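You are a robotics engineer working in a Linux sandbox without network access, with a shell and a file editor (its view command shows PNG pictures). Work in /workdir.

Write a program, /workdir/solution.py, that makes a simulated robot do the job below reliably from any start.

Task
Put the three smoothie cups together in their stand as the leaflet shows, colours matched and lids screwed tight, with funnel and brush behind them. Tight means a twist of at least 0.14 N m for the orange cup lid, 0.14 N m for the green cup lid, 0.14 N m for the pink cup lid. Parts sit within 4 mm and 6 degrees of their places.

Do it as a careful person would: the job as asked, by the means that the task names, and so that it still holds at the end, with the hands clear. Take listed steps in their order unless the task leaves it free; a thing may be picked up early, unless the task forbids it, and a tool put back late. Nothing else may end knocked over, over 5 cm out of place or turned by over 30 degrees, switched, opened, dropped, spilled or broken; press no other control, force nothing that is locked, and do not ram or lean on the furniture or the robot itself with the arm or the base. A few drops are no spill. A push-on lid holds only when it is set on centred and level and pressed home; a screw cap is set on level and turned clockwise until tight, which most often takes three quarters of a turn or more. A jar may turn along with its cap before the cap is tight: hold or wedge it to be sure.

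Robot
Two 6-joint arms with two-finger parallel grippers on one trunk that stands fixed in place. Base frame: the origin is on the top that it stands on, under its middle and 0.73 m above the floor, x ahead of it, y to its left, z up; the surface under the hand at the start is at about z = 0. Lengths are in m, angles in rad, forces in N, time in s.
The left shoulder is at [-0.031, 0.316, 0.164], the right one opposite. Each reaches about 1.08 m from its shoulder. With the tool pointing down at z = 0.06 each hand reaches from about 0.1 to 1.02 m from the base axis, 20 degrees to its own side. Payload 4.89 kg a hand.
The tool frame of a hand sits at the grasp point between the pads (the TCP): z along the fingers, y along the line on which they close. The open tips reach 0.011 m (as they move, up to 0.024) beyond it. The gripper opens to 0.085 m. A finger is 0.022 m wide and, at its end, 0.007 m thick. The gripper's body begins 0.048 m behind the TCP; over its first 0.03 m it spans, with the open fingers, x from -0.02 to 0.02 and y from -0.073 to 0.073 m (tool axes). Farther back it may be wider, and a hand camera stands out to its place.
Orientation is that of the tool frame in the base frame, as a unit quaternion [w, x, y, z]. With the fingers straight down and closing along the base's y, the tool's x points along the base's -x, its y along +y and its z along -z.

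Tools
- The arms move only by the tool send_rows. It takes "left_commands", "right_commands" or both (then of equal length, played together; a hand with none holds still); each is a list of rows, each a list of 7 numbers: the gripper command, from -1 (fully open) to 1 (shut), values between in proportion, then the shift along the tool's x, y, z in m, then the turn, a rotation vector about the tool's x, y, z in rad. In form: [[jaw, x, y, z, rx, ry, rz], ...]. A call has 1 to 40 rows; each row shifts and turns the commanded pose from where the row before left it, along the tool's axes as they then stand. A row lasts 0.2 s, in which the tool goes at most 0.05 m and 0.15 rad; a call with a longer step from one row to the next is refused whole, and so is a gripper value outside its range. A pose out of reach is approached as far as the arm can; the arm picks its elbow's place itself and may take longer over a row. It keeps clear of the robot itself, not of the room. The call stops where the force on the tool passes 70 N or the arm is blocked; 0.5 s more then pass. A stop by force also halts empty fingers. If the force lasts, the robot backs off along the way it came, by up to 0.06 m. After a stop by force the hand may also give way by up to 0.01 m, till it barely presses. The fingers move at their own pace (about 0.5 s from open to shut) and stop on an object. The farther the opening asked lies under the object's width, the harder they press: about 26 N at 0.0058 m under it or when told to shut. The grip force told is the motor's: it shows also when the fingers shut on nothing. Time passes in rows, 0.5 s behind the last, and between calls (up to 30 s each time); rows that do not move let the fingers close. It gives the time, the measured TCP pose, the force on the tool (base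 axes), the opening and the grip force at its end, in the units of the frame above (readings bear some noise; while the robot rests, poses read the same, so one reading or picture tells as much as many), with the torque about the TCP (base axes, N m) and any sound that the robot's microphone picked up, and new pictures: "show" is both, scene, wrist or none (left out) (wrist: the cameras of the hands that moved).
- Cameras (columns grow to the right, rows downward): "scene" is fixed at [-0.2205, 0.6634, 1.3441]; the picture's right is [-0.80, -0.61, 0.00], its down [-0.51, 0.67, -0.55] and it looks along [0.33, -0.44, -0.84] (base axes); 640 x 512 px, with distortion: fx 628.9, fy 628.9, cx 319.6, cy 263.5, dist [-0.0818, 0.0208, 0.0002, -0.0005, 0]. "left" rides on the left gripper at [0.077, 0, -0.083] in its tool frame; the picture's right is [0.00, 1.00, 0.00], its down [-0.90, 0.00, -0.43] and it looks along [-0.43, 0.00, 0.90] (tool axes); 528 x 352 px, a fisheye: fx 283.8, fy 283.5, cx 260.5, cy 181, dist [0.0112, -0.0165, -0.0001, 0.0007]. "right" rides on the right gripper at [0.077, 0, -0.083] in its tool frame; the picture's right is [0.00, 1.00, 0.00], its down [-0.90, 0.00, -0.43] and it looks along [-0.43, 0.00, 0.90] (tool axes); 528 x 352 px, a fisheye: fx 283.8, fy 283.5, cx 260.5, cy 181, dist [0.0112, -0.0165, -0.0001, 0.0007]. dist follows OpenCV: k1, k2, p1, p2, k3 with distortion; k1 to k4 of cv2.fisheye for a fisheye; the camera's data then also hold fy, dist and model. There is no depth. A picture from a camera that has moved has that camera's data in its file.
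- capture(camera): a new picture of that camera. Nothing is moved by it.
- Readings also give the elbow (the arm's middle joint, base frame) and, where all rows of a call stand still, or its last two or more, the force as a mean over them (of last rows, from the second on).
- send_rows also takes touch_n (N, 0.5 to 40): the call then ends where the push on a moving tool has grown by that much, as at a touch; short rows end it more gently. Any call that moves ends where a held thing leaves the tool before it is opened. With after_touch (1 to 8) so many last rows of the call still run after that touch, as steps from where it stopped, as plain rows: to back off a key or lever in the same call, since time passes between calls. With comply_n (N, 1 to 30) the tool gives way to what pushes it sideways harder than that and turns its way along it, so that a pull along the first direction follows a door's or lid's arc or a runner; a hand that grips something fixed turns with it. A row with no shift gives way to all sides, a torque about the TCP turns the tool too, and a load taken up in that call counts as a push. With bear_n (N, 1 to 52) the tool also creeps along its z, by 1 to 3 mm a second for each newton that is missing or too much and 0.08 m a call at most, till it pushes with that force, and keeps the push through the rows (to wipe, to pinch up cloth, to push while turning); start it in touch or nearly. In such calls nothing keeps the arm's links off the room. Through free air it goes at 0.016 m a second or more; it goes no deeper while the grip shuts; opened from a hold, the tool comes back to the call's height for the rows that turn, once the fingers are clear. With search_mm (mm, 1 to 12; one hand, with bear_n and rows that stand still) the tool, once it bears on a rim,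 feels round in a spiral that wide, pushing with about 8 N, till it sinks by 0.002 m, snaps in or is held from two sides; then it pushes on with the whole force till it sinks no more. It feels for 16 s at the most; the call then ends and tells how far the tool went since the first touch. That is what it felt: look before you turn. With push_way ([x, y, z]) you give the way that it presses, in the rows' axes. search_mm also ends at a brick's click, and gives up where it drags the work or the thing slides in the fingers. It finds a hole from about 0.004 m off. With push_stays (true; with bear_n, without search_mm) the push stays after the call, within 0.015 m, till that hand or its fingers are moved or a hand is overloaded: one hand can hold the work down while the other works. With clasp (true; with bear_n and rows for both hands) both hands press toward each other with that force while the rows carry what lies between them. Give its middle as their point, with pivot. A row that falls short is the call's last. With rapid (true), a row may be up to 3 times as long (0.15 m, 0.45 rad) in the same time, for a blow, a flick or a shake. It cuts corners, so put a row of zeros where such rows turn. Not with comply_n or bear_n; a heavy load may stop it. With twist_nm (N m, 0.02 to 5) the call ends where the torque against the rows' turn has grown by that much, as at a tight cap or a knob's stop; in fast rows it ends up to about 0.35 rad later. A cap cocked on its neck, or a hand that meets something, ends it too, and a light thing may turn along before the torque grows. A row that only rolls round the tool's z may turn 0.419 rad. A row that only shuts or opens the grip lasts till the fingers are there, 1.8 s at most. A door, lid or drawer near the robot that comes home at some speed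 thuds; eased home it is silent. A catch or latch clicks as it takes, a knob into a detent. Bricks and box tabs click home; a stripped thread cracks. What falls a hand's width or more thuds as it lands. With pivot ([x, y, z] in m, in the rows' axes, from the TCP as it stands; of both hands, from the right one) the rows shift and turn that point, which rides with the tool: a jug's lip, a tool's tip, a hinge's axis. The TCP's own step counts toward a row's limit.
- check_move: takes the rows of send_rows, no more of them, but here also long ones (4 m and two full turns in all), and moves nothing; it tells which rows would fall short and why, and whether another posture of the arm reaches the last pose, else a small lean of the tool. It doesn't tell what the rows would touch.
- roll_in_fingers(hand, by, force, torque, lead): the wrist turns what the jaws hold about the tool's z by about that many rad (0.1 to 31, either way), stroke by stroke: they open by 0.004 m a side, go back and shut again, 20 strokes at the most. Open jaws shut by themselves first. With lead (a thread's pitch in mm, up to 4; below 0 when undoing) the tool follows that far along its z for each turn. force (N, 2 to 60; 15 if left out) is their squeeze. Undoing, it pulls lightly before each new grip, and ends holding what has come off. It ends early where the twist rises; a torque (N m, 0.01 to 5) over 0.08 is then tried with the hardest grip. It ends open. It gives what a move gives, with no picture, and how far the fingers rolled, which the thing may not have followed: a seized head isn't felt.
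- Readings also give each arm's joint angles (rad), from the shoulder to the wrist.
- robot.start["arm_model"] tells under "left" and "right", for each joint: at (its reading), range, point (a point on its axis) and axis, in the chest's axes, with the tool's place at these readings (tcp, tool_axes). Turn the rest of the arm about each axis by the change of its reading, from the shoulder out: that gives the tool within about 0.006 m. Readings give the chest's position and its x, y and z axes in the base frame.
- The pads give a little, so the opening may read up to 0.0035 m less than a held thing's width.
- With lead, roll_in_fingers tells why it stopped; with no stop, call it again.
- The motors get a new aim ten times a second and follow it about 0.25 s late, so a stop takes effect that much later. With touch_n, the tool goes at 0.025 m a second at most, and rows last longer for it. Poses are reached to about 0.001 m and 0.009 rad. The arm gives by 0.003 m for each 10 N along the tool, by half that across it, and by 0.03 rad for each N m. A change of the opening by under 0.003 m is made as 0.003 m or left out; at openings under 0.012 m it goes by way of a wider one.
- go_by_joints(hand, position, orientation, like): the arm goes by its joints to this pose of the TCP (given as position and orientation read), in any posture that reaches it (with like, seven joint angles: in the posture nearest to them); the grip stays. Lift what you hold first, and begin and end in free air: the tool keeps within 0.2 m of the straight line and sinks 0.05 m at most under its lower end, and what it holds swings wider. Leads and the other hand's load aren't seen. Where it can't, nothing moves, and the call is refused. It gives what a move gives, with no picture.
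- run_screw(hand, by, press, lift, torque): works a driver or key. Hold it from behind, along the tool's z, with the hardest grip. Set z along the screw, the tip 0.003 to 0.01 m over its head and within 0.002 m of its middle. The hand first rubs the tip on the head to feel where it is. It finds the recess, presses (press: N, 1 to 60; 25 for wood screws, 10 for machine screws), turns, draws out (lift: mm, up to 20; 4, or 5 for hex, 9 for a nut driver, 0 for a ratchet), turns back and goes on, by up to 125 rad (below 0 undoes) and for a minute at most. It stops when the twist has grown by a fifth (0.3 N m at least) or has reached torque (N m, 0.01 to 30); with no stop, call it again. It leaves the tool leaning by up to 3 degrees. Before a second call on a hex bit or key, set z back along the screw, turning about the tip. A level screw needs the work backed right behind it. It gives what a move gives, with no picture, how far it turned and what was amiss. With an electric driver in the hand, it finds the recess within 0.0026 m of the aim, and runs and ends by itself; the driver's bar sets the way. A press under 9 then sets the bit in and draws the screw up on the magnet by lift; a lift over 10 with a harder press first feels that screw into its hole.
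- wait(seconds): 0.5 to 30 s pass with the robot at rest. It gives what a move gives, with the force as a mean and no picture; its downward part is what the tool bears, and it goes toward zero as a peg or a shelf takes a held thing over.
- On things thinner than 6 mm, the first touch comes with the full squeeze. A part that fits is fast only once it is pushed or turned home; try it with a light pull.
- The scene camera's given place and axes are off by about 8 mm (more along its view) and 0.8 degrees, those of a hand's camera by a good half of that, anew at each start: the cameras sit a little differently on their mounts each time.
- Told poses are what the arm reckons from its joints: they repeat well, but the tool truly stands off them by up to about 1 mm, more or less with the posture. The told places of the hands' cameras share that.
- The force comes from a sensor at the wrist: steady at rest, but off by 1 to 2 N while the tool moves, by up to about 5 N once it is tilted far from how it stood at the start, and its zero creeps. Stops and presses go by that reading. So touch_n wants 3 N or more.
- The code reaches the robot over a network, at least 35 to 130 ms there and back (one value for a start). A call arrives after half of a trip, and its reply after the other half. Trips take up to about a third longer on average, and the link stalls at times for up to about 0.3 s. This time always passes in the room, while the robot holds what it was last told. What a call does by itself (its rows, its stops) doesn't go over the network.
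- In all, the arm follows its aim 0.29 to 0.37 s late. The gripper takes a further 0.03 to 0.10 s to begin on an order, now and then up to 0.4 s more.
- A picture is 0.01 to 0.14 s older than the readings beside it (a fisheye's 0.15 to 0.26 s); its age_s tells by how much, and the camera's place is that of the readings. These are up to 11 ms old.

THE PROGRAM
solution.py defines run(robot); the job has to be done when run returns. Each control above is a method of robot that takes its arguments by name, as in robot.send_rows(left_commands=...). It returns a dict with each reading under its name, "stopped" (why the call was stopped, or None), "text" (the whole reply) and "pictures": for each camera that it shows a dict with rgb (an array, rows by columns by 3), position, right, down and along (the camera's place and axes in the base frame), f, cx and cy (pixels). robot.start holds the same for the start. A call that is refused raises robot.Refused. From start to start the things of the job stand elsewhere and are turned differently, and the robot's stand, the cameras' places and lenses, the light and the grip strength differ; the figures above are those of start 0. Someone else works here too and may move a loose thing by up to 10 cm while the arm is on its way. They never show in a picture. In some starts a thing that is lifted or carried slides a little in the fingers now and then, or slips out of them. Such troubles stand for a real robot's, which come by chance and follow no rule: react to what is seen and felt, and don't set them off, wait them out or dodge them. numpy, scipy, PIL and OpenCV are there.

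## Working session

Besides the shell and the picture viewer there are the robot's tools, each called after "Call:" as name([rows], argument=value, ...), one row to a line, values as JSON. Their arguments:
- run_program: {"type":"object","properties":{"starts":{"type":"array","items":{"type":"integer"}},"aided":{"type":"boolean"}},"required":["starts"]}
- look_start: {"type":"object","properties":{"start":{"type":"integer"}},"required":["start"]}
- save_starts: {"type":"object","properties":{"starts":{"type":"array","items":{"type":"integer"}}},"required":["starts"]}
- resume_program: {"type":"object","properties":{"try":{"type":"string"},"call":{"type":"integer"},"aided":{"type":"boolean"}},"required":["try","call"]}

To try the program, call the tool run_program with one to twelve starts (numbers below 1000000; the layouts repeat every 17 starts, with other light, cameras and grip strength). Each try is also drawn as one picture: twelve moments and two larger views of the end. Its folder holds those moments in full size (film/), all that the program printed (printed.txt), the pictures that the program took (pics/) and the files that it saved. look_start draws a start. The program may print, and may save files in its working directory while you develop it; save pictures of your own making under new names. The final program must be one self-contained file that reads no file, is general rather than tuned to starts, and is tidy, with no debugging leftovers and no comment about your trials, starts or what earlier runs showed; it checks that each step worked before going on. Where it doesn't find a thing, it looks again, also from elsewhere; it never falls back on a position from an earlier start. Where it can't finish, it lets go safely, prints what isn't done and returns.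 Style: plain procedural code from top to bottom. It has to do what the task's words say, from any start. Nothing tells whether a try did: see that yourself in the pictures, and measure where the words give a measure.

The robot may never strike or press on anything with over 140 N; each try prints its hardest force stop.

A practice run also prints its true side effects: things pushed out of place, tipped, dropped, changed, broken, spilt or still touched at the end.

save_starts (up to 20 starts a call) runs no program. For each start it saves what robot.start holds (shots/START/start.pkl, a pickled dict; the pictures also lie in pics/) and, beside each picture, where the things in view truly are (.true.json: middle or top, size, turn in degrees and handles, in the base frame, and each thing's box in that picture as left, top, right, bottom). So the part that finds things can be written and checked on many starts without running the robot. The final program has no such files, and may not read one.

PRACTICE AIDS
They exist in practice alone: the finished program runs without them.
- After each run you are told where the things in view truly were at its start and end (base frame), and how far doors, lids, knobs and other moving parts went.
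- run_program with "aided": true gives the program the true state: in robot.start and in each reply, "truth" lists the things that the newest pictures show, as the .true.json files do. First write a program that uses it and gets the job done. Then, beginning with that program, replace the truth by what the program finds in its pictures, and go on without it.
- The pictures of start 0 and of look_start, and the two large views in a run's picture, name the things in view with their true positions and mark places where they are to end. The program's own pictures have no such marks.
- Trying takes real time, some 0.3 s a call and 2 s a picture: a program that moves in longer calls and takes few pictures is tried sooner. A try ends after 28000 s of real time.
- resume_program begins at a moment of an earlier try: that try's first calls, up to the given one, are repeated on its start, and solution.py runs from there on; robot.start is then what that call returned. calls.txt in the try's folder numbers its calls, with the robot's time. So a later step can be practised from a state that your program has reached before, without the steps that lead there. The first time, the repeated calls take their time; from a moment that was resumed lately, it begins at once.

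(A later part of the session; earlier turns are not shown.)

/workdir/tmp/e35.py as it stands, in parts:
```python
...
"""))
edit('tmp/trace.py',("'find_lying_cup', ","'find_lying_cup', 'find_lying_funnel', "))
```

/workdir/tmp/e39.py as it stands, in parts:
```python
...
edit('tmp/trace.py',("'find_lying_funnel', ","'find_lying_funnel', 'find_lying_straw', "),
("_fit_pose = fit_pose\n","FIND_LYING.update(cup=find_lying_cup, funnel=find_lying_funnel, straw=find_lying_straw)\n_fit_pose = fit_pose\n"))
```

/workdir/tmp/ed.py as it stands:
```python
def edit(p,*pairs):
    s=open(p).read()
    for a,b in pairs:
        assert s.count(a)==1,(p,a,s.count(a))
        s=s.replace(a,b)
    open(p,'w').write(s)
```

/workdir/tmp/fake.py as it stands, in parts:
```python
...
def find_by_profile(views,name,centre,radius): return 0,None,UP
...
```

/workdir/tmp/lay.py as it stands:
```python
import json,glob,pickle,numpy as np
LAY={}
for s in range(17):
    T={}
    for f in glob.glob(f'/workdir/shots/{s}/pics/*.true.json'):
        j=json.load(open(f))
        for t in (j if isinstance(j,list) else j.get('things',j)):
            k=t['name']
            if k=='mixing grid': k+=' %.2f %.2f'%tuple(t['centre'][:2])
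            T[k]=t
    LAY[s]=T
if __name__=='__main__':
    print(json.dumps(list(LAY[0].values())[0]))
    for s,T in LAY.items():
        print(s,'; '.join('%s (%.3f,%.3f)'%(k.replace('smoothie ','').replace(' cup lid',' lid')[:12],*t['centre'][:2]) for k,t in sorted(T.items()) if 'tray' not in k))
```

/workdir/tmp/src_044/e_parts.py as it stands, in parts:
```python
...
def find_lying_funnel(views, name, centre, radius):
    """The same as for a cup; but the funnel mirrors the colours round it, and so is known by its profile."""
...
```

```bash
cd /workdir && ls && ls tmp | head -100 && cat build.sh && diff -r src tmp/src_044 | head -200
```

```text
build.sh
e1.py
e2.py
e3.py
e4.py
e5.py
kin0.py
lib0.py
old
pics
runs
shots
solution.py
src
start0
tmp
vis0.py
a.png
arm.png
b.png
br.png
cal.pkl
chk.py
data.py
dbg.py
det0.pkl
det1.pkl
drop.txt
e31.py
e32.py
e33.py
e34.py
e35.py
e36.py
e37.py
e38.py
e39.py
e40.py
e41.py
ed.py
f1.txt
f2.txt
fake.py
fake0.txt
fake1.txt
fake10.txt
fake11.txt
fake12.txt
fake13.txt
fake14.txt
fake15.txt
fake16.txt
fake2.txt
fake3.txt
fake4.txt
fake5.txt
fake6.txt
fake7.txt
fake8.txt
fake9.txt
fun_a.png
fun_b.png
fun_c.png
fun_d.png
fun_rows.pkl
fuzz.py
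fz0.txt
fz1.txt
fz10.txt
fz11.txt
fz12.txt
fz13.txt
fz14.txt
fz15.txt
fz16.txt
fz17.txt
fz18.txt
fz19.txt
fz2.txt
fz20.txt
fz21.txt
fz22.txt
fz23.txt
fz24.txt
fz25.txt
fz26.txt
fz27.txt
fz28.txt
fz29.txt
fz3.txt
fz30.txt
fz31.txt
fz32.txt
fz33.txt
fz34.txt
fz35.txt
fz36.txt
fz37.txt
fz38.txt
fz39.txt
fz4.txt
fz40.txt
fz41.txt
fz42.txt
fz43.txt
fz44.txt
fz45.txt
fz46.txt
fz47.txt
fz48.txt
fz49.txt
fz5.txt
fz50.txt
fz51.txt
fz6.txt
fz7.txt
fz8.txt
#!/bin/sh
cd /workdir
cat src/a_geom.py src/b_plan.py src/d_see.py src/e_parts.py src/f_move.py src/g_task.py > solution.py
[ "$1" = dev ] && cat tmp/trace.py >> solution.py
wc -l solution.py
diff -r src/e_parts.py tmp/src_044/e_parts.py
13,15d12
< # How a toppled part lies: its shape, its middle's height, its slope, the headings to try and the reach of the fit.
< PROFILES = {'funnel': ('lying funnel', 0.028, 0.28, YAWS, [0.002, 0.005, 0.009, 0.15, 0.15, 0]),
<             'brush': ('brush', 0.011, 0, np.arange(120) * np.pi / 60, [0, 0.003, 0.008, 0.04, 0, 0])}
44c41
<     """The cells where nothing else is known to stand, and where the hand hasn't felt for this part in vain."""
---
>     """The cells where nothing else is known to stand."""
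49,50d45
<     for place in things[name]['missed']:
<         free &= level_distance(cells, place) > 0.03
129,131c124,126
< def profile_map(view, shape, cells, frames):
<     """For each of these frames and each cell, how clearly the view shows the profile of this shape lying there."""
<     pixels, middle = project(view, cells), height_of(shape) / 2 * UP
---
> def profile_map(view, cells, frames):
>     """For each of these frames and each cell, how clearly the view shows the profile of the funnel lying there."""
>     pixels, middle = project(view, cells), height_of('funnel') / 2 * UP
136,137c131,132
<              for low, high, narrow, wide in WALLS[shape] for side in (-1, 1)]
<     lines += [([0, -0.75 * radius, z], [0, 0.75 * radius, z], 3) for z, radius, _ in CIRCLES[shape]]
---
>              for low, high, narrow, wide in WALLS['lying funnel'] for side in (-1, 1)]
>     lines += [([0, -0.75 * radius, z], [0, 0.75 * radius, z], 3) for z, radius, _ in CIRCLES['lying funnel']]
148,150c143,145
< def profile_clearness(view, shape, foot, frame):
<     """How clearly all of a lying shape's walls and ends show as edges that run their way."""
<     points, pixels, normals, _ = drawn_outline(view, shape, foot, frame, ())
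---
> def profile_clearness(view, foot, frame):
>     """How clearly all of the lying funnel's walls and ends show as edges that run their way."""
>     points, pixels, normals, _ = drawn_outline(view, 'lying funnel', foot, frame, ())
156,157c151,153
<     lines = [(z >= low) & (z <= high) & (side * points[:, 1] > 0) for low, high, _, _ in WALLS[shape] for side in (-1, 1)]
<     lines += [z == height for height, _, _ in CIRCLES[shape]]
---
>     lines = [(z >= low) & (z <= high) & (side * points[:, 1] > 0)
>              for low, high, _, _ in WALLS['lying funnel'] for side in (-1, 1)]
>     lines += [z == height for height, _, _ in CIRCLES['lying funnel']]
161,164c157,159
< def find_by_profile(views, name, centre, radius):
<     """The same for the funnel or the brush. They have no telling colour, and so are known by their profiles."""
<     shape, height, slope, yaws, reach = PROFILES[name]
<     view, middle, foot, axis = views[-1], height_of(shape) / 2, things[name]['foot'], things[name]['axis']
---
> def find_lying_funnel(views, name, centre, radius):
>     """The same as for a cup; but the funnel mirrors the colours round it, and so is known by its profile."""
>     view, middle, foot, axis = views[-1], height_of('funnel') / 2, things[name]['foot'], things[name]['axis']
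168,170c163,165
<     cells = cells_round(centre, radius + 0.026 + 2 * middle) + height * UP
<     frames = tool_down(yaws, 0 * yaws + np.pi / 2 + slope)
<     scores = profile_map(view, shape, cells, frames) * (level_distance(cells, centre) < radius + middle)
---
>     cells = cells_round(centre, radius + 0.08) + 0.028 * UP
>     frames = tool_down(YAWS, 0 * YAWS + np.pi / 2 + 0.28)
>     scores = profile_map(view, cells, frames) * (level_distance(cells, centre) < radius + middle)
174c169
<         scores[np.cos(yaws - yaws[turn]) > 0.8] *= level_distance(cells, cells[row, column]) > 0.02
---
>         scores[np.cos(YAWS - YAWS[turn]) > 0.8] *= level_distance(cells, cells[row, column]) > 0.02
177,178c172,174
<         foot, frame, share = fit_pose([view], shape, place - middle * frame[:, 2], frame, reach, (), middle)
<         sure = share * profile_clearness(view, shape, foot, frame) ** 2
---
>         foot, frame, share = fit_pose([view], 'lying funnel', place - middle * frame[:, 2], frame,
>                                       [0.002, 0.005, 0.009, 0.15, 0.15, 0], (), middle)
>         sure = share * profile_clearness(view, foot, frame) ** 2
diff -r src/g_task.py tmp/src_044/g_task.py
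7,8c7,8
<         'lying cup': 0.62, 'lying funnel': 0.22, 'lying straw': 0.41, 'lying brush': 0.22}
< FIND_LYING = {'cup': find_lying_cup, 'straw': find_lying_straw, 'funnel': find_by_profile, 'brush': find_by_profile}
---
>         'lying cup': 0.62, 'lying funnel': 0.22, 'lying straw': 0.41}
> FIND_LYING = {'cup': find_lying_cup, 'funnel': find_lying_funnel, 'straw': find_lying_straw}
169,170d168
<         elif kind == 'brush' and arm['opening'] < 0.005:  # From above, its empty holder looks much like it.
<             thing['missed'].append(foot)
482c480
<                             missed=[], loose=kind == 'lid')
---
>                             loose=kind == 'lid')
```

```bash
cd /workdir && mkdir -p tmp/src_045 && cp src/*.py tmp/src_045/ && cp tmp/src_044/*.py src/ && grep -n "find_by_profile\|find_lying_funnel\|FIND_LYING" tmp/*.py | grep -v "^tmp/e[0-9]" | grep -v solution_
```

```text
tmp/fake.py:27:def find_by_profile(views,name,centre,radius): return 0,None,UP
tmp/t_br.py:8:    t0=time.time(); r=G['find_by_profile']([v],'brush',np.array([0.26,-0.3,0]),0.22); print(n,r,r[1] is not None and r[1]+0.077*r[2],round(time.time()-t0,1))
tmp/t_br2.py:13:    r=G['find_by_profile']([v],'brush',np.array([0.26,-0.3,0]),0.22)
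tmp/t_br2.py:21:        out.append('%.2f'%G['find_by_profile']([v],'brush',np.clip(p,[0.1,-0.5,0],[0.5,0.6,0]),0.22)[0])
tmp/t_fun13.py:12:            print(run,n,G['find_lying_funnel'](v,G['things']['funnel']['foot'],0.012),st.truth(run,n,'funnel')[0]['centre'])
tmp/t_fun5.py:10:        t0=time.time(); s,f,a=G['find_lying_funnel']([v],'funnel',look,0.22); dt=time.time()-t0
tmp/t_fun6.py:4:src=open('src/e_parts.py').read(); a=src.index('def find_lying_funnel'); b=src.index('def fit_holder')
tmp/t_fun6.py:12:        t0=time.time(); C.clear(); G['find_lying_funnel']([v],'funnel',look,0.22); dt=time.time()-t0
tmp/t_fun7.py:4:src=open('src/e_parts.py').read(); a=src.index('def find_lying_funnel'); b=src.index('def fit_holder')
tmp/t_fun7.py:11:    C.clear(); G['find_lying_funnel']([v],'funnel',look,0.22); _,s,f,fr,_=C[r[2]]
tmp/t_fun9.py:10:        s,f,a=G['find_lying_funnel'](v,look,0.22); t=st.truth(run,first,'funnel')
tmp/trace.py:31:for _n in ('calibrate', 'find_part', 'find_lying_cup', 'find_by_profile', 'find_lying_straw', 'fit_holder', 'fit_held', 'carried_hold', 'refit_stand', 'refit_seated', 'sight_lid', 'plan_transfer', 'ring_colours', 'twist'): _wrap(_n)
tmp/trace.py:32:FIND_LYING.update(cup=find_lying_cup, funnel=find_by_profile, brush=find_by_profile, straw=find_lying_straw)
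```

```bash
cd /workdir && cat tmp/trace.py && cat src/g_task.py
```

```text
# ================= development tracing
import pickle, time, copy, traceback, sys
LOG, LINES, STACK, EVENTS, TRUTH = [], [], [], [], {}
def _f(x):
    if isinstance(x, dict): return 'view%s' % x.get('n', '') if 'balls' in x else 'dict'
    if isinstance(x, (list, tuple)): return '(' + ','.join(_f(i) for i in list(x)[:7]) + ')'
    if isinstance(x, np.ndarray): return '[' + ' '.join('%.4f' % v for v in x) + ']' if x.ndim == 1 and len(x) < 8 else 'M'
    if isinstance(x, (float, np.floating)): return '%.3f' % x
    return str(x) if isinstance(x, (str, int, bool, np.bool_, type(None))) else ''
def _say(text): LINES.append('  ' * len(STACK) + text)
def _wrap(name, enter=False):
    f = globals()[name]
    def g(*a, **k):
        args = ' '.join(_f(x) for x in a).strip(); t0 = time.process_time()
        if enter: _say('%s %s' % (name, args))
        STACK.append(name + ''.join(' ' + x for x in a if isinstance(x, str) and x not in HANDS))
        try: r = f(*a, **k)
        finally: STACK.pop()
        _say('%s %s -> %s  %.1fs' % (name, '' if enter else args, _f(r), time.process_time() - t0))
        if name == 'find_again' and not any(s.startswith('free_grids') for s in STACK): EVENTS.append('again:%s:%s' % (a[1], r))
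        if name == 'withdraw' and STACK: EVENTS.append('withdraw@' + STACK[-1])
        if name == 'free_grids' and time.process_time() - t0 > 8: EVENTS.append('staged?')
        if name in ('take', 'lower', 'put_in_seat', 'seat_part', 'shift_part', 'screw_lid', 'check_seated', 'sight_lid', 'view_seat', 'travel') and (r is None or not r):
            EVENTS.append('%s@%s' % (name, STACK[-1] if STACK else ''))
        if name == 'carried_hold' and np.linalg.norm(r[0] - a[2][0]) > 0.002: EVENTS.append('slid:%s:%s' % (a[1], ((r[0] - a[2][0]) * 1000).round().astype(int).tolist()))
        return r
    globals()[name] = g
for _n in ('survey', 'look_for', 'look_at', 'find_again', 'take', 'view_seat', 'lower', 'put_in_seat', 'set_down', 'seat_part', 'shift_part', 'draw_out', 'check_seated', 'free_grids', 'screw_lid', 'travel', 'withdraw'): _wrap(_n, True)
for _n in ('calibrate', 'find_part', 'find_lying_cup', 'find_by_profile', 'find_lying_straw', 'fit_holder', 'fit_held', 'carried_hold', 'refit_stand', 'refit_seated', 'sight_lid', 'plan_transfer', 'ring_colours', 'twist'): _wrap(_n)
FIND_LYING.update(cup=find_lying_cup, funnel=find_by_profile, brush=find_by_profile, straw=find_lying_straw)
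_fit_pose = fit_pose
def fit_pose(views, kind, origin, *a, **k):
    r = _fit_pose(views, kind, origin, *a, **k)
    if STACK and STACK[-1].split()[0] in ('refit_stand', 'refit_seated', 'sight_lid', 'fit_holder'): _say('fit %s share %.2f moved %s' % (kind, r[2], ((r[0] - origin) * 1000).round(1)))
    return r
_make_view = make_view
def make_view(hand, picture):
    v = _make_view(hand, picture); v['n'] = len(LOG)
    d = {k: x for k, x in picture.items() if k != 'rgb'}; d['png'] = cv2.imencode('.png', picture['rgb'])[1]
    LOG.append(dict(hand=hand, tag='/'.join(STACK), pic=d, pose=arms[hand]['pose'], aim=arms[hand]['aim'], opening=arms[hand]['opening'], truth=TRUTH.get('now'),
        other=arms[OTHER[hand]]['pose'], things=copy.deepcopy(things), load=arms[hand]['load'], scene=copy.deepcopy(scene), mounts=[arms[h]['mount'] for h in HANDS]))
    _say('VIEW %d' % v['n']); return v
class _Robot:
    def __init__(S, r): S.r, S.start, S.n, S.clock, S.Refused = r, r.start, 0, 0, getattr(r, 'Refused', KeyError)
    def capture(S, **k):
        S.n += 1; r = S.r.capture(**k); TRUTH['now'] = r.get('truth'); return r
    def send_rows(S, **k):
        S.n += 1; r = S.r.send_rows(**k); h = 'left' if 'left_commands' in k else 'right'; S.clock = r['clock']
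        p, R = arms[h]['aim']
        for row in k[h + '_commands']: p, R = p + R @ row[1:4], R @ Rotation.from_rotvec(row[4:]).as_matrix()
        e = (np.array(r[h + '_position']) - p) * 1000; o = [x for x in k if 'commands' not in x]
        extra = [l for l in r['text'].split('\n') if 'sound' in l or 'heard' in l or 'search' in l]
        _say('#%d t%.0f %s x%d %s at %s err %s F %s gap %.4f %s %s' % (S.n, r['clock'], h[0], len(k[h + '_commands']), ','.join(o), r[h + '_position'], e.round(1).tolist(), r[h + '_force'], r[h + '_finger_gap'], (r['stopped'] or '')[:90], ' '.join(extra)[:260]))
        top = STACK[-1].split()[0] if STACK else ''
        if 'search_mm' in k: EVENTS.append('rim:' + [s for s in STACK if s.startswith(('seat_part', 'shift_part'))][-1][10:])
        elif r['stopped'] and not o: EVENTS.append('STOP#%d:%s' % (S.n, r['stopped'][:30]))
        elif not o and np.linalg.norm(e) > 4 and top != 'screw_lid': EVENTS.append('miss#%d:%.0f' % (S.n, np.linalg.norm(e)))
        return r
_run = run
def run(robot):
    R = _Robot(robot)
    try: _run(R)
    except Exception: _say(traceback.format_exc()); EVENTS.append('CRASH ' + traceback.format_exc()[-400:])
    print('t %.0f calls %d views %d' % (R.clock, R.n, len(LOG)), ' | '.join(dict.fromkeys(EVENTS))[:700])
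    if not globals().get('FAKE'):
        pickle.dump(LOG, open('log.pkl', 'wb')); open('trace.txt', 'w').write('\n'.join(LINES))


# ---------------------------------------------------------------- finding the things

# How well colour and outline have to fit for a part to count as found.
SURE = {'cup': 0.18, 'grid': 0.3, 'lid': 0.4, 'funnel': 0.3, 'straw': 0.25, 'brush': 0.28,
        'lying cup': 0.62, 'lying funnel': 0.22, 'lying straw': 0.41}
FIND_LYING = {'cup': find_lying_cup, 'funnel': find_lying_funnel, 'straw': find_lying_straw}
# The left hand's first poses (x, y, z, yaw, pitch); the right hand's are their mirror image.
OVERVIEWS = ((0.4, 0.24, 0.35, 0, -0.6), (0.36, 0.25, 0.36, 1.57, -0.2), (0.38, 0.2, 0.34, -1.3, -0.2))
LOOKOUTS = [np.array([x, y, 0.02]) for x in (0.12, 0.26, 0.4) for y in np.arange(-0.58, 0.75, 0.16)]


def spot_part(views, name, centre, radius, enough=1.0):
    """Notes a loose part's place if the views show it within this circle. Returns how sure they are, and where."""
    thing, kind = things[name], things[name]['kind']
    fit, foot = find_part(views, name, centre, radius)
    sure, axis = fit / SURE[kind], UP
    if kind in FIND_LYING and sure < 1 and (thing['foot'] is None or lying(thing['axis'])):
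        fit, *pose = FIND_LYING[kind](views, name, centre, radius)
        if fit / SURE['lying ' + kind] > sure:
            sure, (foot, axis) = fit / SURE['lying ' + kind], pose
    if sure >= enough:
        thing.update(foot=foot, axis=axis)
        if kind in THIN and not lying(axis):
            thing['foot'] = thing['holder'] = fit_holder(best_views(views, foot + 0.1 * UP, 3) or views, name)
    return sure, foot


def still_there(view, name):
    """Refines the place of a loose part. Returns whether the view shows it where it was."""
    return spot_part([view], name, things[name]['foot'], 0.012, enough=0.75)[0] >= 0.75


def look_for(robot, names, near, views, radius):
    """Finds these parts in the views, else from above doubtful places, else all over the table. Returns whether it did."""

    def covered(point):
        return any(unit(camera_of(view)[0] - point)[2] > 0.9 for view in best_views(views, point, len(views)))

    places = [near * [1, 1, 0]] + sorted(LOOKOUTS, key=lambda point: 0.4 * covered(point) + np.linalg.norm(point - near))
    visited = []
    while True:
        for name in names:
            if things[name]['foot'] is None and views:
                sure, foot = spot_part(views, name, near, radius)
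                if 0.55 < sure < 1:
                    places.insert(0, foot)
        places = [place for place in places if all(np.linalg.norm(place - other) > 0.04 for other in visited)]
        found = all(things[name]['foot'] is not None for name in names)
        if found or not places:
            return found
        near, radius = places[0], 0.22
        visited.append(near)
        views = look_at(robot, near, 0.32)


def survey(robot):
    """Finds the stand, the cameras' seats, the leaflet and the parts. Returns the rings' colours, or None.

    Until the tall things are known, the hands stay high and the shoulders don't swing over the trays.
    """
    scene.update(floor=0.18, leaflet=(0.44, 0.1, 0.4))
    for hand in HANDS:
        arms[hand]['least_pan'] = min(joints_now(hand)[0] - 0.02, -0.1)
    views = []
    for hand, out in (('left', 1), ('right', -1)):
        for x, y, z, yaw, pitch in OVERVIEWS:
            views += look_from(robot, hand, np.array([x, out * y, z]), tool_down(out * yaw, pitch))
    for y in (0.1, -0.05, 0.25, -0.2, 0.4):
        if calibrate(views) > 0.5:
            break
        views += look_at(robot, np.array([0.3, y, 0.03]), 0.32)
    else:
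        return None
    for hand, out in (('right', -1), ('left', 1)):
        for yaw in (-2.6, -0.7, 1.2):
            views += look_at(robot, on_stand((0, 0), 0.03), 0.28, [hand], out * yaw)
    if calibrate(views) < 0.5:
        return None
    find_leaflet(views)
    look_for(robot, [name for name in things if name not in ('funnel', *GRIDS)], on_stand((0, 0), 0), views, 1)
    for hand in HANDS:
        arms[hand]['least_pan'] = -np.pi
    found = look_for(robot, list(things), on_stand((0, 0), 0), views, 1)
    scene['floor'] = 0
    return ring_colours(views) if found else None


def find_again(robot, name, near, view):
    """Searches for a part that isn't where it was thought to be. Returns whether it was found."""
    things[name].update(foot=None, seated=False)
    scene['floor'] = 0.13
    found = look_for(robot, [name], near, [view], 0.13)
    scene['floor'] = 0
    return found


# ---------------------------------------------------------------- taking and placing

# Where a part is held while its seat is looked at: (back, aside) from the seat.
BESIDE_SEAT = ((0.055, 0.055), (0.055, -0.055), (0, 0.07), (0, -0.07), (-0.055, 0.055), (-0.055, -0.055),
               (0.08, 0), (-0.08, 0), (0.1, 0.06), (0.1, -0.06), (0.16, 0))


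def holding(hand, kind):
    return abs(arms[hand]['opening'] - GRIP[kind][0]) < 0.004


def let_go(robot, hand, gap, rise):
    arms[hand]['load'] = None
    set_gap(robot, hand, gap)
    move_by(robot, hand, rise * UP)


def release(robot, hand):
    """Opens the fingers just enough to free the held part, and raises them above it."""
    kind = arms[hand]['load'][0]
    let_go(robot, hand, release_gap(kind), hover_rise(kind))


def lower_to_touch(robot, hand):
    """Lowers the held part straight down until it rests on something."""
    p, R = arms[hand]['aim']
    move_by(robot, hand, -((p + R @ arms[hand]['load'][1][0])[2] + 0.01) * UP, step=0.005, touch_n=5)


def descend(robot, name, hand, p, R):
    """Lowers the open fingers round a part, down to a touch if it lies flat. Returns whether they got there."""
    if not lies_flat(name):
        return move_straight(robot, hand, p, R, step=0.005, touch_n=8)
    move_straight(robot, hand, p - 2 * TRAY_Z * UP, R, step=0.005, touch_n=5)
    move_by(robot, hand, 0.002 * UP)
    higher = arms[hand]['pose'][0][2] - p[2] - 0.001
    things[name]['foot'] = things[name]['foot'] + higher * UP
    return higher < 0.02


def take(robot, name, hand, pitch, yaw):
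    """Picks a part up. Returns whether the hand holds it; if not, the part's place has been looked up anew."""
    thing, arm = things[name], arms[hand]
    kind, foot = thing['kind'], thing['foot']
    hold, gap, rise = nominal_hold(name, pitch), pick_gap(kind, foot), hover_rise(kind, thing['axis'])
    p, R = tool_poses(hold, foot, thing['axis'], yaw)
    arm['gap'] = min(arm['gap'], gap)
    if not travel(robot, hand, solve_joints(hand, p + rise * UP, R)):
        return False
    view = look(robot, hand, gap)
    if not still_there(view, name):
        find_again(robot, name, foot, view)
        return False
    for other, neighbour in things.items():
        waiting = neighbour['foot'] is not None and not neighbour['seated']
        if waiting and 0.02 < np.linalg.norm(neighbour['foot'] - foot) < 0.14:
            spot_part([view], other, neighbour['foot'], 0.012)
    foot = thing['foot']
    p, R = tool_poses(hold, foot, thing['axis'], yaw)
    way_down = solve_joints(hand, p + np.linspace(0, rise, 4)[:, None] * UP, R)
    if spare_room(hand, way_down, gap, obstacles([name]), WORK_MARGIN).min() < 0:
        return False
    if move_straight(robot, hand, p + rise * UP, R) and descend(robot, name, hand, p, R):
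        view = look(robot, hand, 0)
        if holding(hand, kind):
            arm['load'] = kind, gripped_hold(view, name)
            move_by(robot, hand, first_lift(kind, foot))
            if holding(hand, kind) and not arm['stopped']:
                thing.update(foot=None, taken_at=foot)
                return True
    let_go(robot, hand, gap, rise)
    find_again(robot, name, foot, look(robot, hand))
    return False


def seat_of(name):
    """Where a part's foot belongs: on its place in the stand, or on the part that it goes onto."""
    thing = things[name]
    below = things[thing['onto']]['foot'] if thing['onto'] else on_stand(thing['place'], 0)
    return np.array([below[0], below[1], SEATED[thing['kind']]])


def sight_seat(views, name):
    """Refines from these views where a part has to go. Returns whether they show its seat."""
    seen = refit_stand(views)
    return refit_seated(views, things[name]['onto']) if things[name]['onto'] else seen


def view_seat(robot, name, hand, yaw):
    """Carries a part to where the camera sees its seat beside it, and returns that view; None if there is none."""
    kind, hold = arms[hand]['load']
    for back, aside in BESIDE_SEAT:
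        centre = seat_of(name) * [1, 1, 0]
        p, R = tool_poses(hold, centre + 0.215 * UP - back * heading(yaw) + aside * heading(yaw + np.pi / 2), UP, yaw)
        goal, load = solve_joints(hand, p, R), load_balls(kind, *hold)
        if spare_room(hand, goal[None], GRIP[kind][0], obstacles(), TRAVEL_MARGIN, load, other_arm_balls(hand))[0] < 0:
            continue
        if visible(view_from(hand, p, R), centre + ENTRY[kind] * UP + 0.033 * heading(YAWS), ()).mean() < 0.7:
            continue
        arrived = travel(robot, hand, goal)
        if not holding(hand, kind):
            return None
        if arrived:
            view = look(robot, hand)
            if sight_seat([view], name):
                return view
    return None


def lower(robot, hand, target, depth, yaw):
    """Lowers the held part into a seat this deep, feeling round if it stays on the rim. Returns whether it is in."""
    arm = arms[hand]
    kind, hold = arm['load']
    p, R = tool_poses(hold, target, UP, yaw)
    move_straight(robot, hand, p + (depth + 0.008) * UP, R)
    for feel in (False, False, True):
        if feel:
            send(robot, hand, [arm['aim']] * 3, bear_n=6, search_mm=5, push_way=(-hold[1]).tolist())
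            arm['aim'] = arm['pose']
        move_by(robot, hand, min(p[2] - 0.006 - arm['aim'][0][2], -0.001) * UP, step=0.005, touch_n=5)
        if not holding(hand, kind):
            return False
        if arm['pose'][0][2] - p[2] < np.clip(depth / 2, 0.004, 0.016):
            return True
    move_by(robot, hand, (p[2] + depth + 0.02 - arm['aim'][0][2]) * UP)
    return False


def put_in_seat(robot, name, hand, yaw):
    """Brings the held part into its seat, looking anew if it doesn't go in. Returns whether it is in."""
    arm, kind = arms[hand], things[name]['kind']
    depth = ENTRY[kind] - SEATED[kind]
    for _ in range(3):
        first = view_seat(robot, name, hand, yaw)
        if not holding(hand, kind):
            return False
        views = [] if first is None else [first]
        if views:
            arm['load'] = kind, carried_hold(views, kind, arm['load'][1])
        p, R = tool_poses(arm['load'][1], seat_of(name), UP, yaw)
        arrived = travel(robot, hand, solve_joints(hand, p + (depth + 0.02) * UP, R))
        views.append(look(robot, hand))
        if not holding(hand, kind):
            return False
        if arrived and (sight_seat(views, name) or first is not None):
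            arm['load'] = kind, carried_hold(views, kind, arm['load'][1])
            if lower(robot, hand, seat_of(name), depth, yaw):
                return True
    return False


def set_down_depth(kind):
    """How far a part sinks into its holder, or how far its foot may hang lower than it is thought to."""
    return height_of('holder') if kind in THIN else 0.012


def set_down(robot, name, hand, foot, yaw):
    """Stands the held part at a free place, or back in its holder, and lets go."""
    arm, kind = arms[hand], things[name]['kind']
    above = foot + (set_down_depth(kind) + 0.02) * UP
    if travel(robot, hand, solve_joints(hand, *tool_poses(arm['load'][1], above, UP, yaw))):
        view = look(robot, hand)
        if holding(hand, kind):
            arm['load'] = kind, carried_hold([view], kind, arm['load'][1])
            move_straight(robot, hand, *tool_poses(arm['load'][1], above, UP, yaw))
            if kind in THIN:
                lower(robot, hand, foot, set_down_depth(kind), yaw)
    if holding(hand, kind):
        lower_to_touch(robot, hand)
    release(robot, hand)


def pick_up(robot, name, target, depth, failed):
    """Takes a part in a way that also suits its target, preferring ways that haven't failed. Returns that way, or None."""
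    before = things[name]['foot']
    way, aside = plan_transfer(name, target, depth, failed)
    if way is None:
        withdraw(robot)
        way, aside = plan_transfer(name, target, depth, failed)
    if way is None:
        return None
    follow(robot, OTHER[way[0]], aside)
    if take(robot, name, *way[:3]):
        return way
    if things[name]['foot'] is not None and np.linalg.norm(things[name]['foot'] - before) < 0.003:
        failed.append(way[:3])
    return None


def free_spots(name):
    """Level places that other parts have left, where this one can be stood."""
    spots = [thing['home'] for thing in things.values() if thing['kind'] not in THIN]
    return [spot for spot in spots if tube_distance(spot[None] + 0.01 * UP, obstacles([name]))[0] > 0.04]


def shift_part(robot, name, spots):
    """Stands a part upright at one of these spots. Returns whether it stands there."""
    thing, failed, depth = things[name], [], set_down_depth(things[name]['kind'])
    for spot in spots * 3:
        if thing['foot'] is not None and transfer_options(name, spot, depth, obstacles([name])):
            way = pick_up(robot, name, spot, depth, failed)
            if way:
                set_down(robot, name, way[0], spot, way[3])
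                if not find_again(robot, name, spot, look(robot, way[0])):
                    return False
                if level_distance(thing['foot'], spot) < 0.03 and not lying(thing['axis']):
                    return True
    return False


def make_way(robot, name):
    """Moves one of the loose parts that hem this one in to a free spot. Returns whether it did."""
    if things[name]['foot'] is None:
        return False
    grip = things[name]['foot'] + GRIP[things[name]['kind']][1] * things[name]['axis']
    distances = {other: level_distance(thing['foot'], grip) for other, thing in things.items()
                 if other != name and thing['foot'] is not None and not thing['seated']}
    return any(shift_part(robot, other, [spot for spot in free_spots(other) if level_distance(spot, grip) > 0.1])
               for other in sorted(distances, key=distances.get) if distances[other] < 0.1)


def draw_out(robot, name):
    """Draws a toppled cup or funnel away from what it lies against. Returns whether it was found again after that."""
    thing = things[name]
    if thing['foot'] is None or thing['kind'] in THIN or not lying(thing['axis']):
        return False
    shift = way_into_open(name)
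    for hand, p, R in foot_grips(name, shift):
        if travel(robot, hand, solve_joints(hand, p + 0.09 * UP, R)):
            set_gap(robot, hand, OPEN)
            move_straight(robot, hand, p, R, step=0.005, touch_n=8)
            if arms[hand]['pose'][0][2] < p[2] + 0.008:
                set_gap(robot, hand, 0)
                for move in (0.012 * UP + 0.2 * shift, 0.8 * shift, -0.016 * UP):
                    move_by(robot, hand, move, step=0.005, touch_n=5)
            let_go(robot, hand, OPEN, 0.09)
            return find_again(robot, name, thing['foot'] + shift, look(robot, hand))
    return False


def seat_part(robot, name):
    """Moves a part into its seat, if need be by way of a free spot, and checks it. Returns the hand that did it, or None."""
    thing, failed = things[name], []
    kind = thing['kind']
    depth = ENTRY[kind] - SEATED[kind]
    for _ in range(10):
        if thing['foot'] is None:
            return None
        if lying(thing['axis']) or not transfer_options(name, seat_of(name), depth, obstacles([name])):
            if shift_part(robot, name, free_spots(name)) or make_way(robot, name) or draw_out(robot, name):
                continue
            return None
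        way = pick_up(robot, name, seat_of(name), depth, failed)
        if way is None:
            continue
        hand, _, take_yaw, give_yaw = way
        if put_in_seat(robot, name, hand, give_yaw):
            release(robot, hand)
            thing.update(foot=seat_of(name), seated=True)
            if check_seated(robot, name, [look(robot, hand)]):
                return hand
            if find_again(robot, name, seat_of(name), look(robot, hand)):
                continue
            thing.update(foot=seat_of(name), seated=True)
            return hand
        if holding(hand, kind):
            set_down(robot, name, hand, thing['taken_at'], take_yaw)
            failed.append(way[:3])
        else:
            let_go(robot, hand, pick_gap(kind, thing['taken_at']), hover_rise(kind))
        find_again(robot, name, arms[hand]['pose'][0], look(robot, hand))
    return None


def check_seated(robot, name, views):
    """Whether these views, or else new ones from other sides, show a part in its seat."""
    for yaw in (None, 0.0, 2.1, -2.1):
        if yaw is not None:
            views = look_at(robot, things[name]['foot'] + height_of(things[name]['kind']) * UP, 0.2, yaw=yaw)
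        if views:
            refit_stand(views)
            if refit_seated(views, name):
                return True
    return False


def free_grids(robot, last_cup):
    """Moves to a free spot each grid that an arm could no longer get at with the last cup in the stand."""
    cup = part_tubes('cup', seat_of(last_cup))
    target, depth = on_stand(RINGS[1], SEATED['grid']), ENTRY['grid'] - SEATED['grid']

    def within_reach(name, foot):
        here, things[name]['foot'] = things[name]['foot'], foot
        options = transfer_options(name, target, depth, obstacles([name, last_cup]) + cup, pan=0.3)
        things[name]['foot'] = here
        return bool(options)

    for name in GRIDS:
        if not within_reach(name, things[name]['foot']):
            shift_part(robot, name, [spot for spot in free_spots(name) if within_reach(name, spot)])


# ---------------------------------------------------------------- screwing

TWIST, PRESS, LEAD, LID_HOME = 0.22, 35, 0.004, 0.118


def press(robot, hand, force, rest):
    """Moves the tool up or down until it bears down with about this force beyond the reading at rest."""
    for _ in range(5):
        missing = force - (arms[hand]['force'][2] - rest)
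        if abs(missing) < 5:
            break
        move_by(robot, hand, -0.0003 * missing * UP, step=0.005)


def twist(robot, hand, angle, step):
    """Turns the tool clockwise, sinking with the thread, until the twist has grown. Returns how far it turned."""
    p, R = arms[hand]['aim']
    before = solve_joints(hand, *arms[hand]['pose'])[5]
    poses = [(p - a * LEAD / (2 * np.pi) * UP, R @ Rotation.from_rotvec(a * UP).as_matrix())
             for a in np.arange(step, angle, step)]
    send(robot, hand, poses, twist_nm=TWIST)
    return SIDE[hand] * (solve_joints(hand, *arms[hand]['pose'])[5] - before)


def screw_lid(robot, name, hand):
    """Screws a lid tight, pressing it so that the cup doesn't turn along. Returns whether it is tight and down."""
    thing = things[name]
    for _ in range(7):
        arm = arms[hand]
        knob = thing['foot'] - tool_down(0.0) @ nominal_hold(name, 0.0)[0] - 0.002 * UP
        goal = solve_joints(hand, knob + 0.035 * UP, tool_down(0.0))
        goal[5] = -2.8 * SIDE[hand]
        if spare_room(hand, goal[None], 0.06, obstacles(), WORK_MARGIN)[0] < 0 or not travel(robot, hand, goal):
            hand = OTHER[hand]
            continue
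        before = thing['foot']
        sight_lid(look(robot, hand, 0.06), name)
        knob = knob + thing['foot'] - before
        move_straight(robot, hand, knob, arm_frames(hand, goal)[1], step=0.012)
        set_gap(robot, hand, 0)
        tight, rest = False, arm['force'][2]
        if holding(hand, 'lid'):
            press(robot, hand, PRESS, rest)
            turned = twist(robot, hand, 5.6, 0.149)
            while arm['stopped'] and turned < 5.1 and not tight:
                press(robot, hand, PRESS + 3, rest)
                more = twist(robot, hand, 0.54, 0.035)
                turned, tight = turned + more, arm['stopped'] and more < 0.2
            press(robot, hand, 0, rest)
        let_go(robot, hand, 0.06, hover_rise('lid'))
        if sight_lid(look(robot, hand), name) and tight:
            return thing['foot'][2] < LID_HOME + 0.0025
    return False


def sight_lid(view, name):
    """Refines the place and the height of a lid on its cup. Returns whether it was seen there."""
    refit_stand([view])
    reach = [0.004, 0.004, 0.005, 0, 0, 0]
    foot, _, share = fit_pose([view], 'lid', things[name]['foot'], np.eye(3), reach, obstacles([name]))
    if share > 0.45:
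        things[name]['foot'] = foot
    return share > 0.45


# ---------------------------------------------------------------- the job

def prepare(robot):
    """Sets up the arms and the list of parts, in the order in which they are best told apart."""
    for hand in HANDS:
        arms[hand] = dict(base=np.array(robot.start['chest position']) + robot.start['arm_model'][hand]['point'][0],
                          lens=robot.start['pictures'][hand], mount=np.zeros(6), gap=OPEN, load=None)
    take_readings(robot.start)
    for arm in arms.values():
        arm['aim'] = arm['pose']
    parts = [(f'{colour} {kind}', kind, colour) for kind in ('lid', 'straw', 'cup') for colour in COLOURS]
    parts += [('brush', 'brush', 'white'), ('funnel', 'funnel', 'white')] + [(name, 'grid', 'white') for name in GRIDS]
    for name, kind, colour in parts:
        things[name] = dict(kind=kind, colour=colour, foot=None, axis=UP, seated=False, place=None, onto=None,
                            loose=kind == 'lid')


def assemble(robot, colours):
    """Follows the leaflet step by step, up to the first step that fails."""
    for thing in things.values():
        thing['home'] = thing['foot']
    for name, place in (('funnel', PEG), ('brush', SOCKET)):
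        things[name]['place'] = place
        if not seat_part(robot, name):
            return
    for colour, ring in reversed(list(zip(colours, RINGS))):
        things[f'{colour} cup']['place'] = ring
        if ring == RINGS[0]:
            free_grids(robot, f'{colour} cup')
        if not seat_part(robot, f'{colour} cup'):
            return
    empty = [f'{colour} cup' for colour in colours]
    for name in GRIDS:
        for cup in empty:
            things[name]['onto'] = cup
            if seat_part(robot, name):
                empty.remove(cup)
                break
        else:
            return
    for colour in colours:
        name = f'{colour} lid'
        things[name]['onto'] = f'{colour} cup'
        hand = seat_part(robot, name)
        if not hand or not screw_lid(robot, name, hand):
            return
        things[name]['loose'] = False
    for colour in colours:
        things[f'{colour} straw']['onto'] = f'{colour} lid'
        if not seat_part(robot, f'{colour} straw'):
            return


def inspect(robot):
    """Takes a last look at the parts that show from above."""
    views = look_at(robot, on_stand((0, 0), 0.12), 0.3)
    for name, thing in things.items():
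        if thing['seated'] and thing['kind'] not in ('cup', 'grid'):
            thing['seated'] = check_seated(robot, name, views)


def run(robot):
    prepare(robot)
    try:
        colours = survey(robot)
        if colours:
            assemble(robot, colours)
            inspect(robot)
    except robot.Refused as refusal:
        print('A move was refused:', refusal)
        for hand in HANDS:
            if arms[hand]['load']:
                lower_to_touch(robot, hand)
                release(robot, hand)
    withdraw(robot)
    undone = [f'{name} not in place' for name, thing in things.items() if not thing['seated']]
    undone += [f'{name} not tight' for name, thing in things.items() if thing['loose']]
    print('Not done: ' + ', '.join(undone) if undone else 'All parts are in place and the lids are tight.')
```

```bash
cd /workdir && python3 - <<'E'
import sys; sys.path.insert(0,'tmp')
from ed import edit
edit('tmp/trace.py',("'find_lying_cup', 'find_by_profile',","'find_lying_cup', 'find_lying_funnel',"),("funnel=find_by_profile, brush=find_by_profile, straw","funnel=find_lying_funnel, straw"))
edit('tmp/fake.py',("def find_by_profile(","def find_lying_funnel("))
E
./build.sh; awk 'length>125' src/*.py; python3 -m pyflakes solution.py 2>&1 | head; export OMP_NUM_THREADS=1; (time python3 tmp/fake.py 0) 2>&1 | tail -8 & (python3 tmp/fake.py 14 2>&1 | tail -4); wait
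```

```text
1729 solution.py
python3.13: No module named pyflakes
0 16s survey views 12 OK t 554 calls 367 views 89  

real	0m16.378s
user	0m15.545s
sys	0m0.566s
14 18s survey views 17 OK t 639 calls 418 views 102  
```

```bash
cd /workdir && ./build.sh dev
```

```text
1797 solution.py
```

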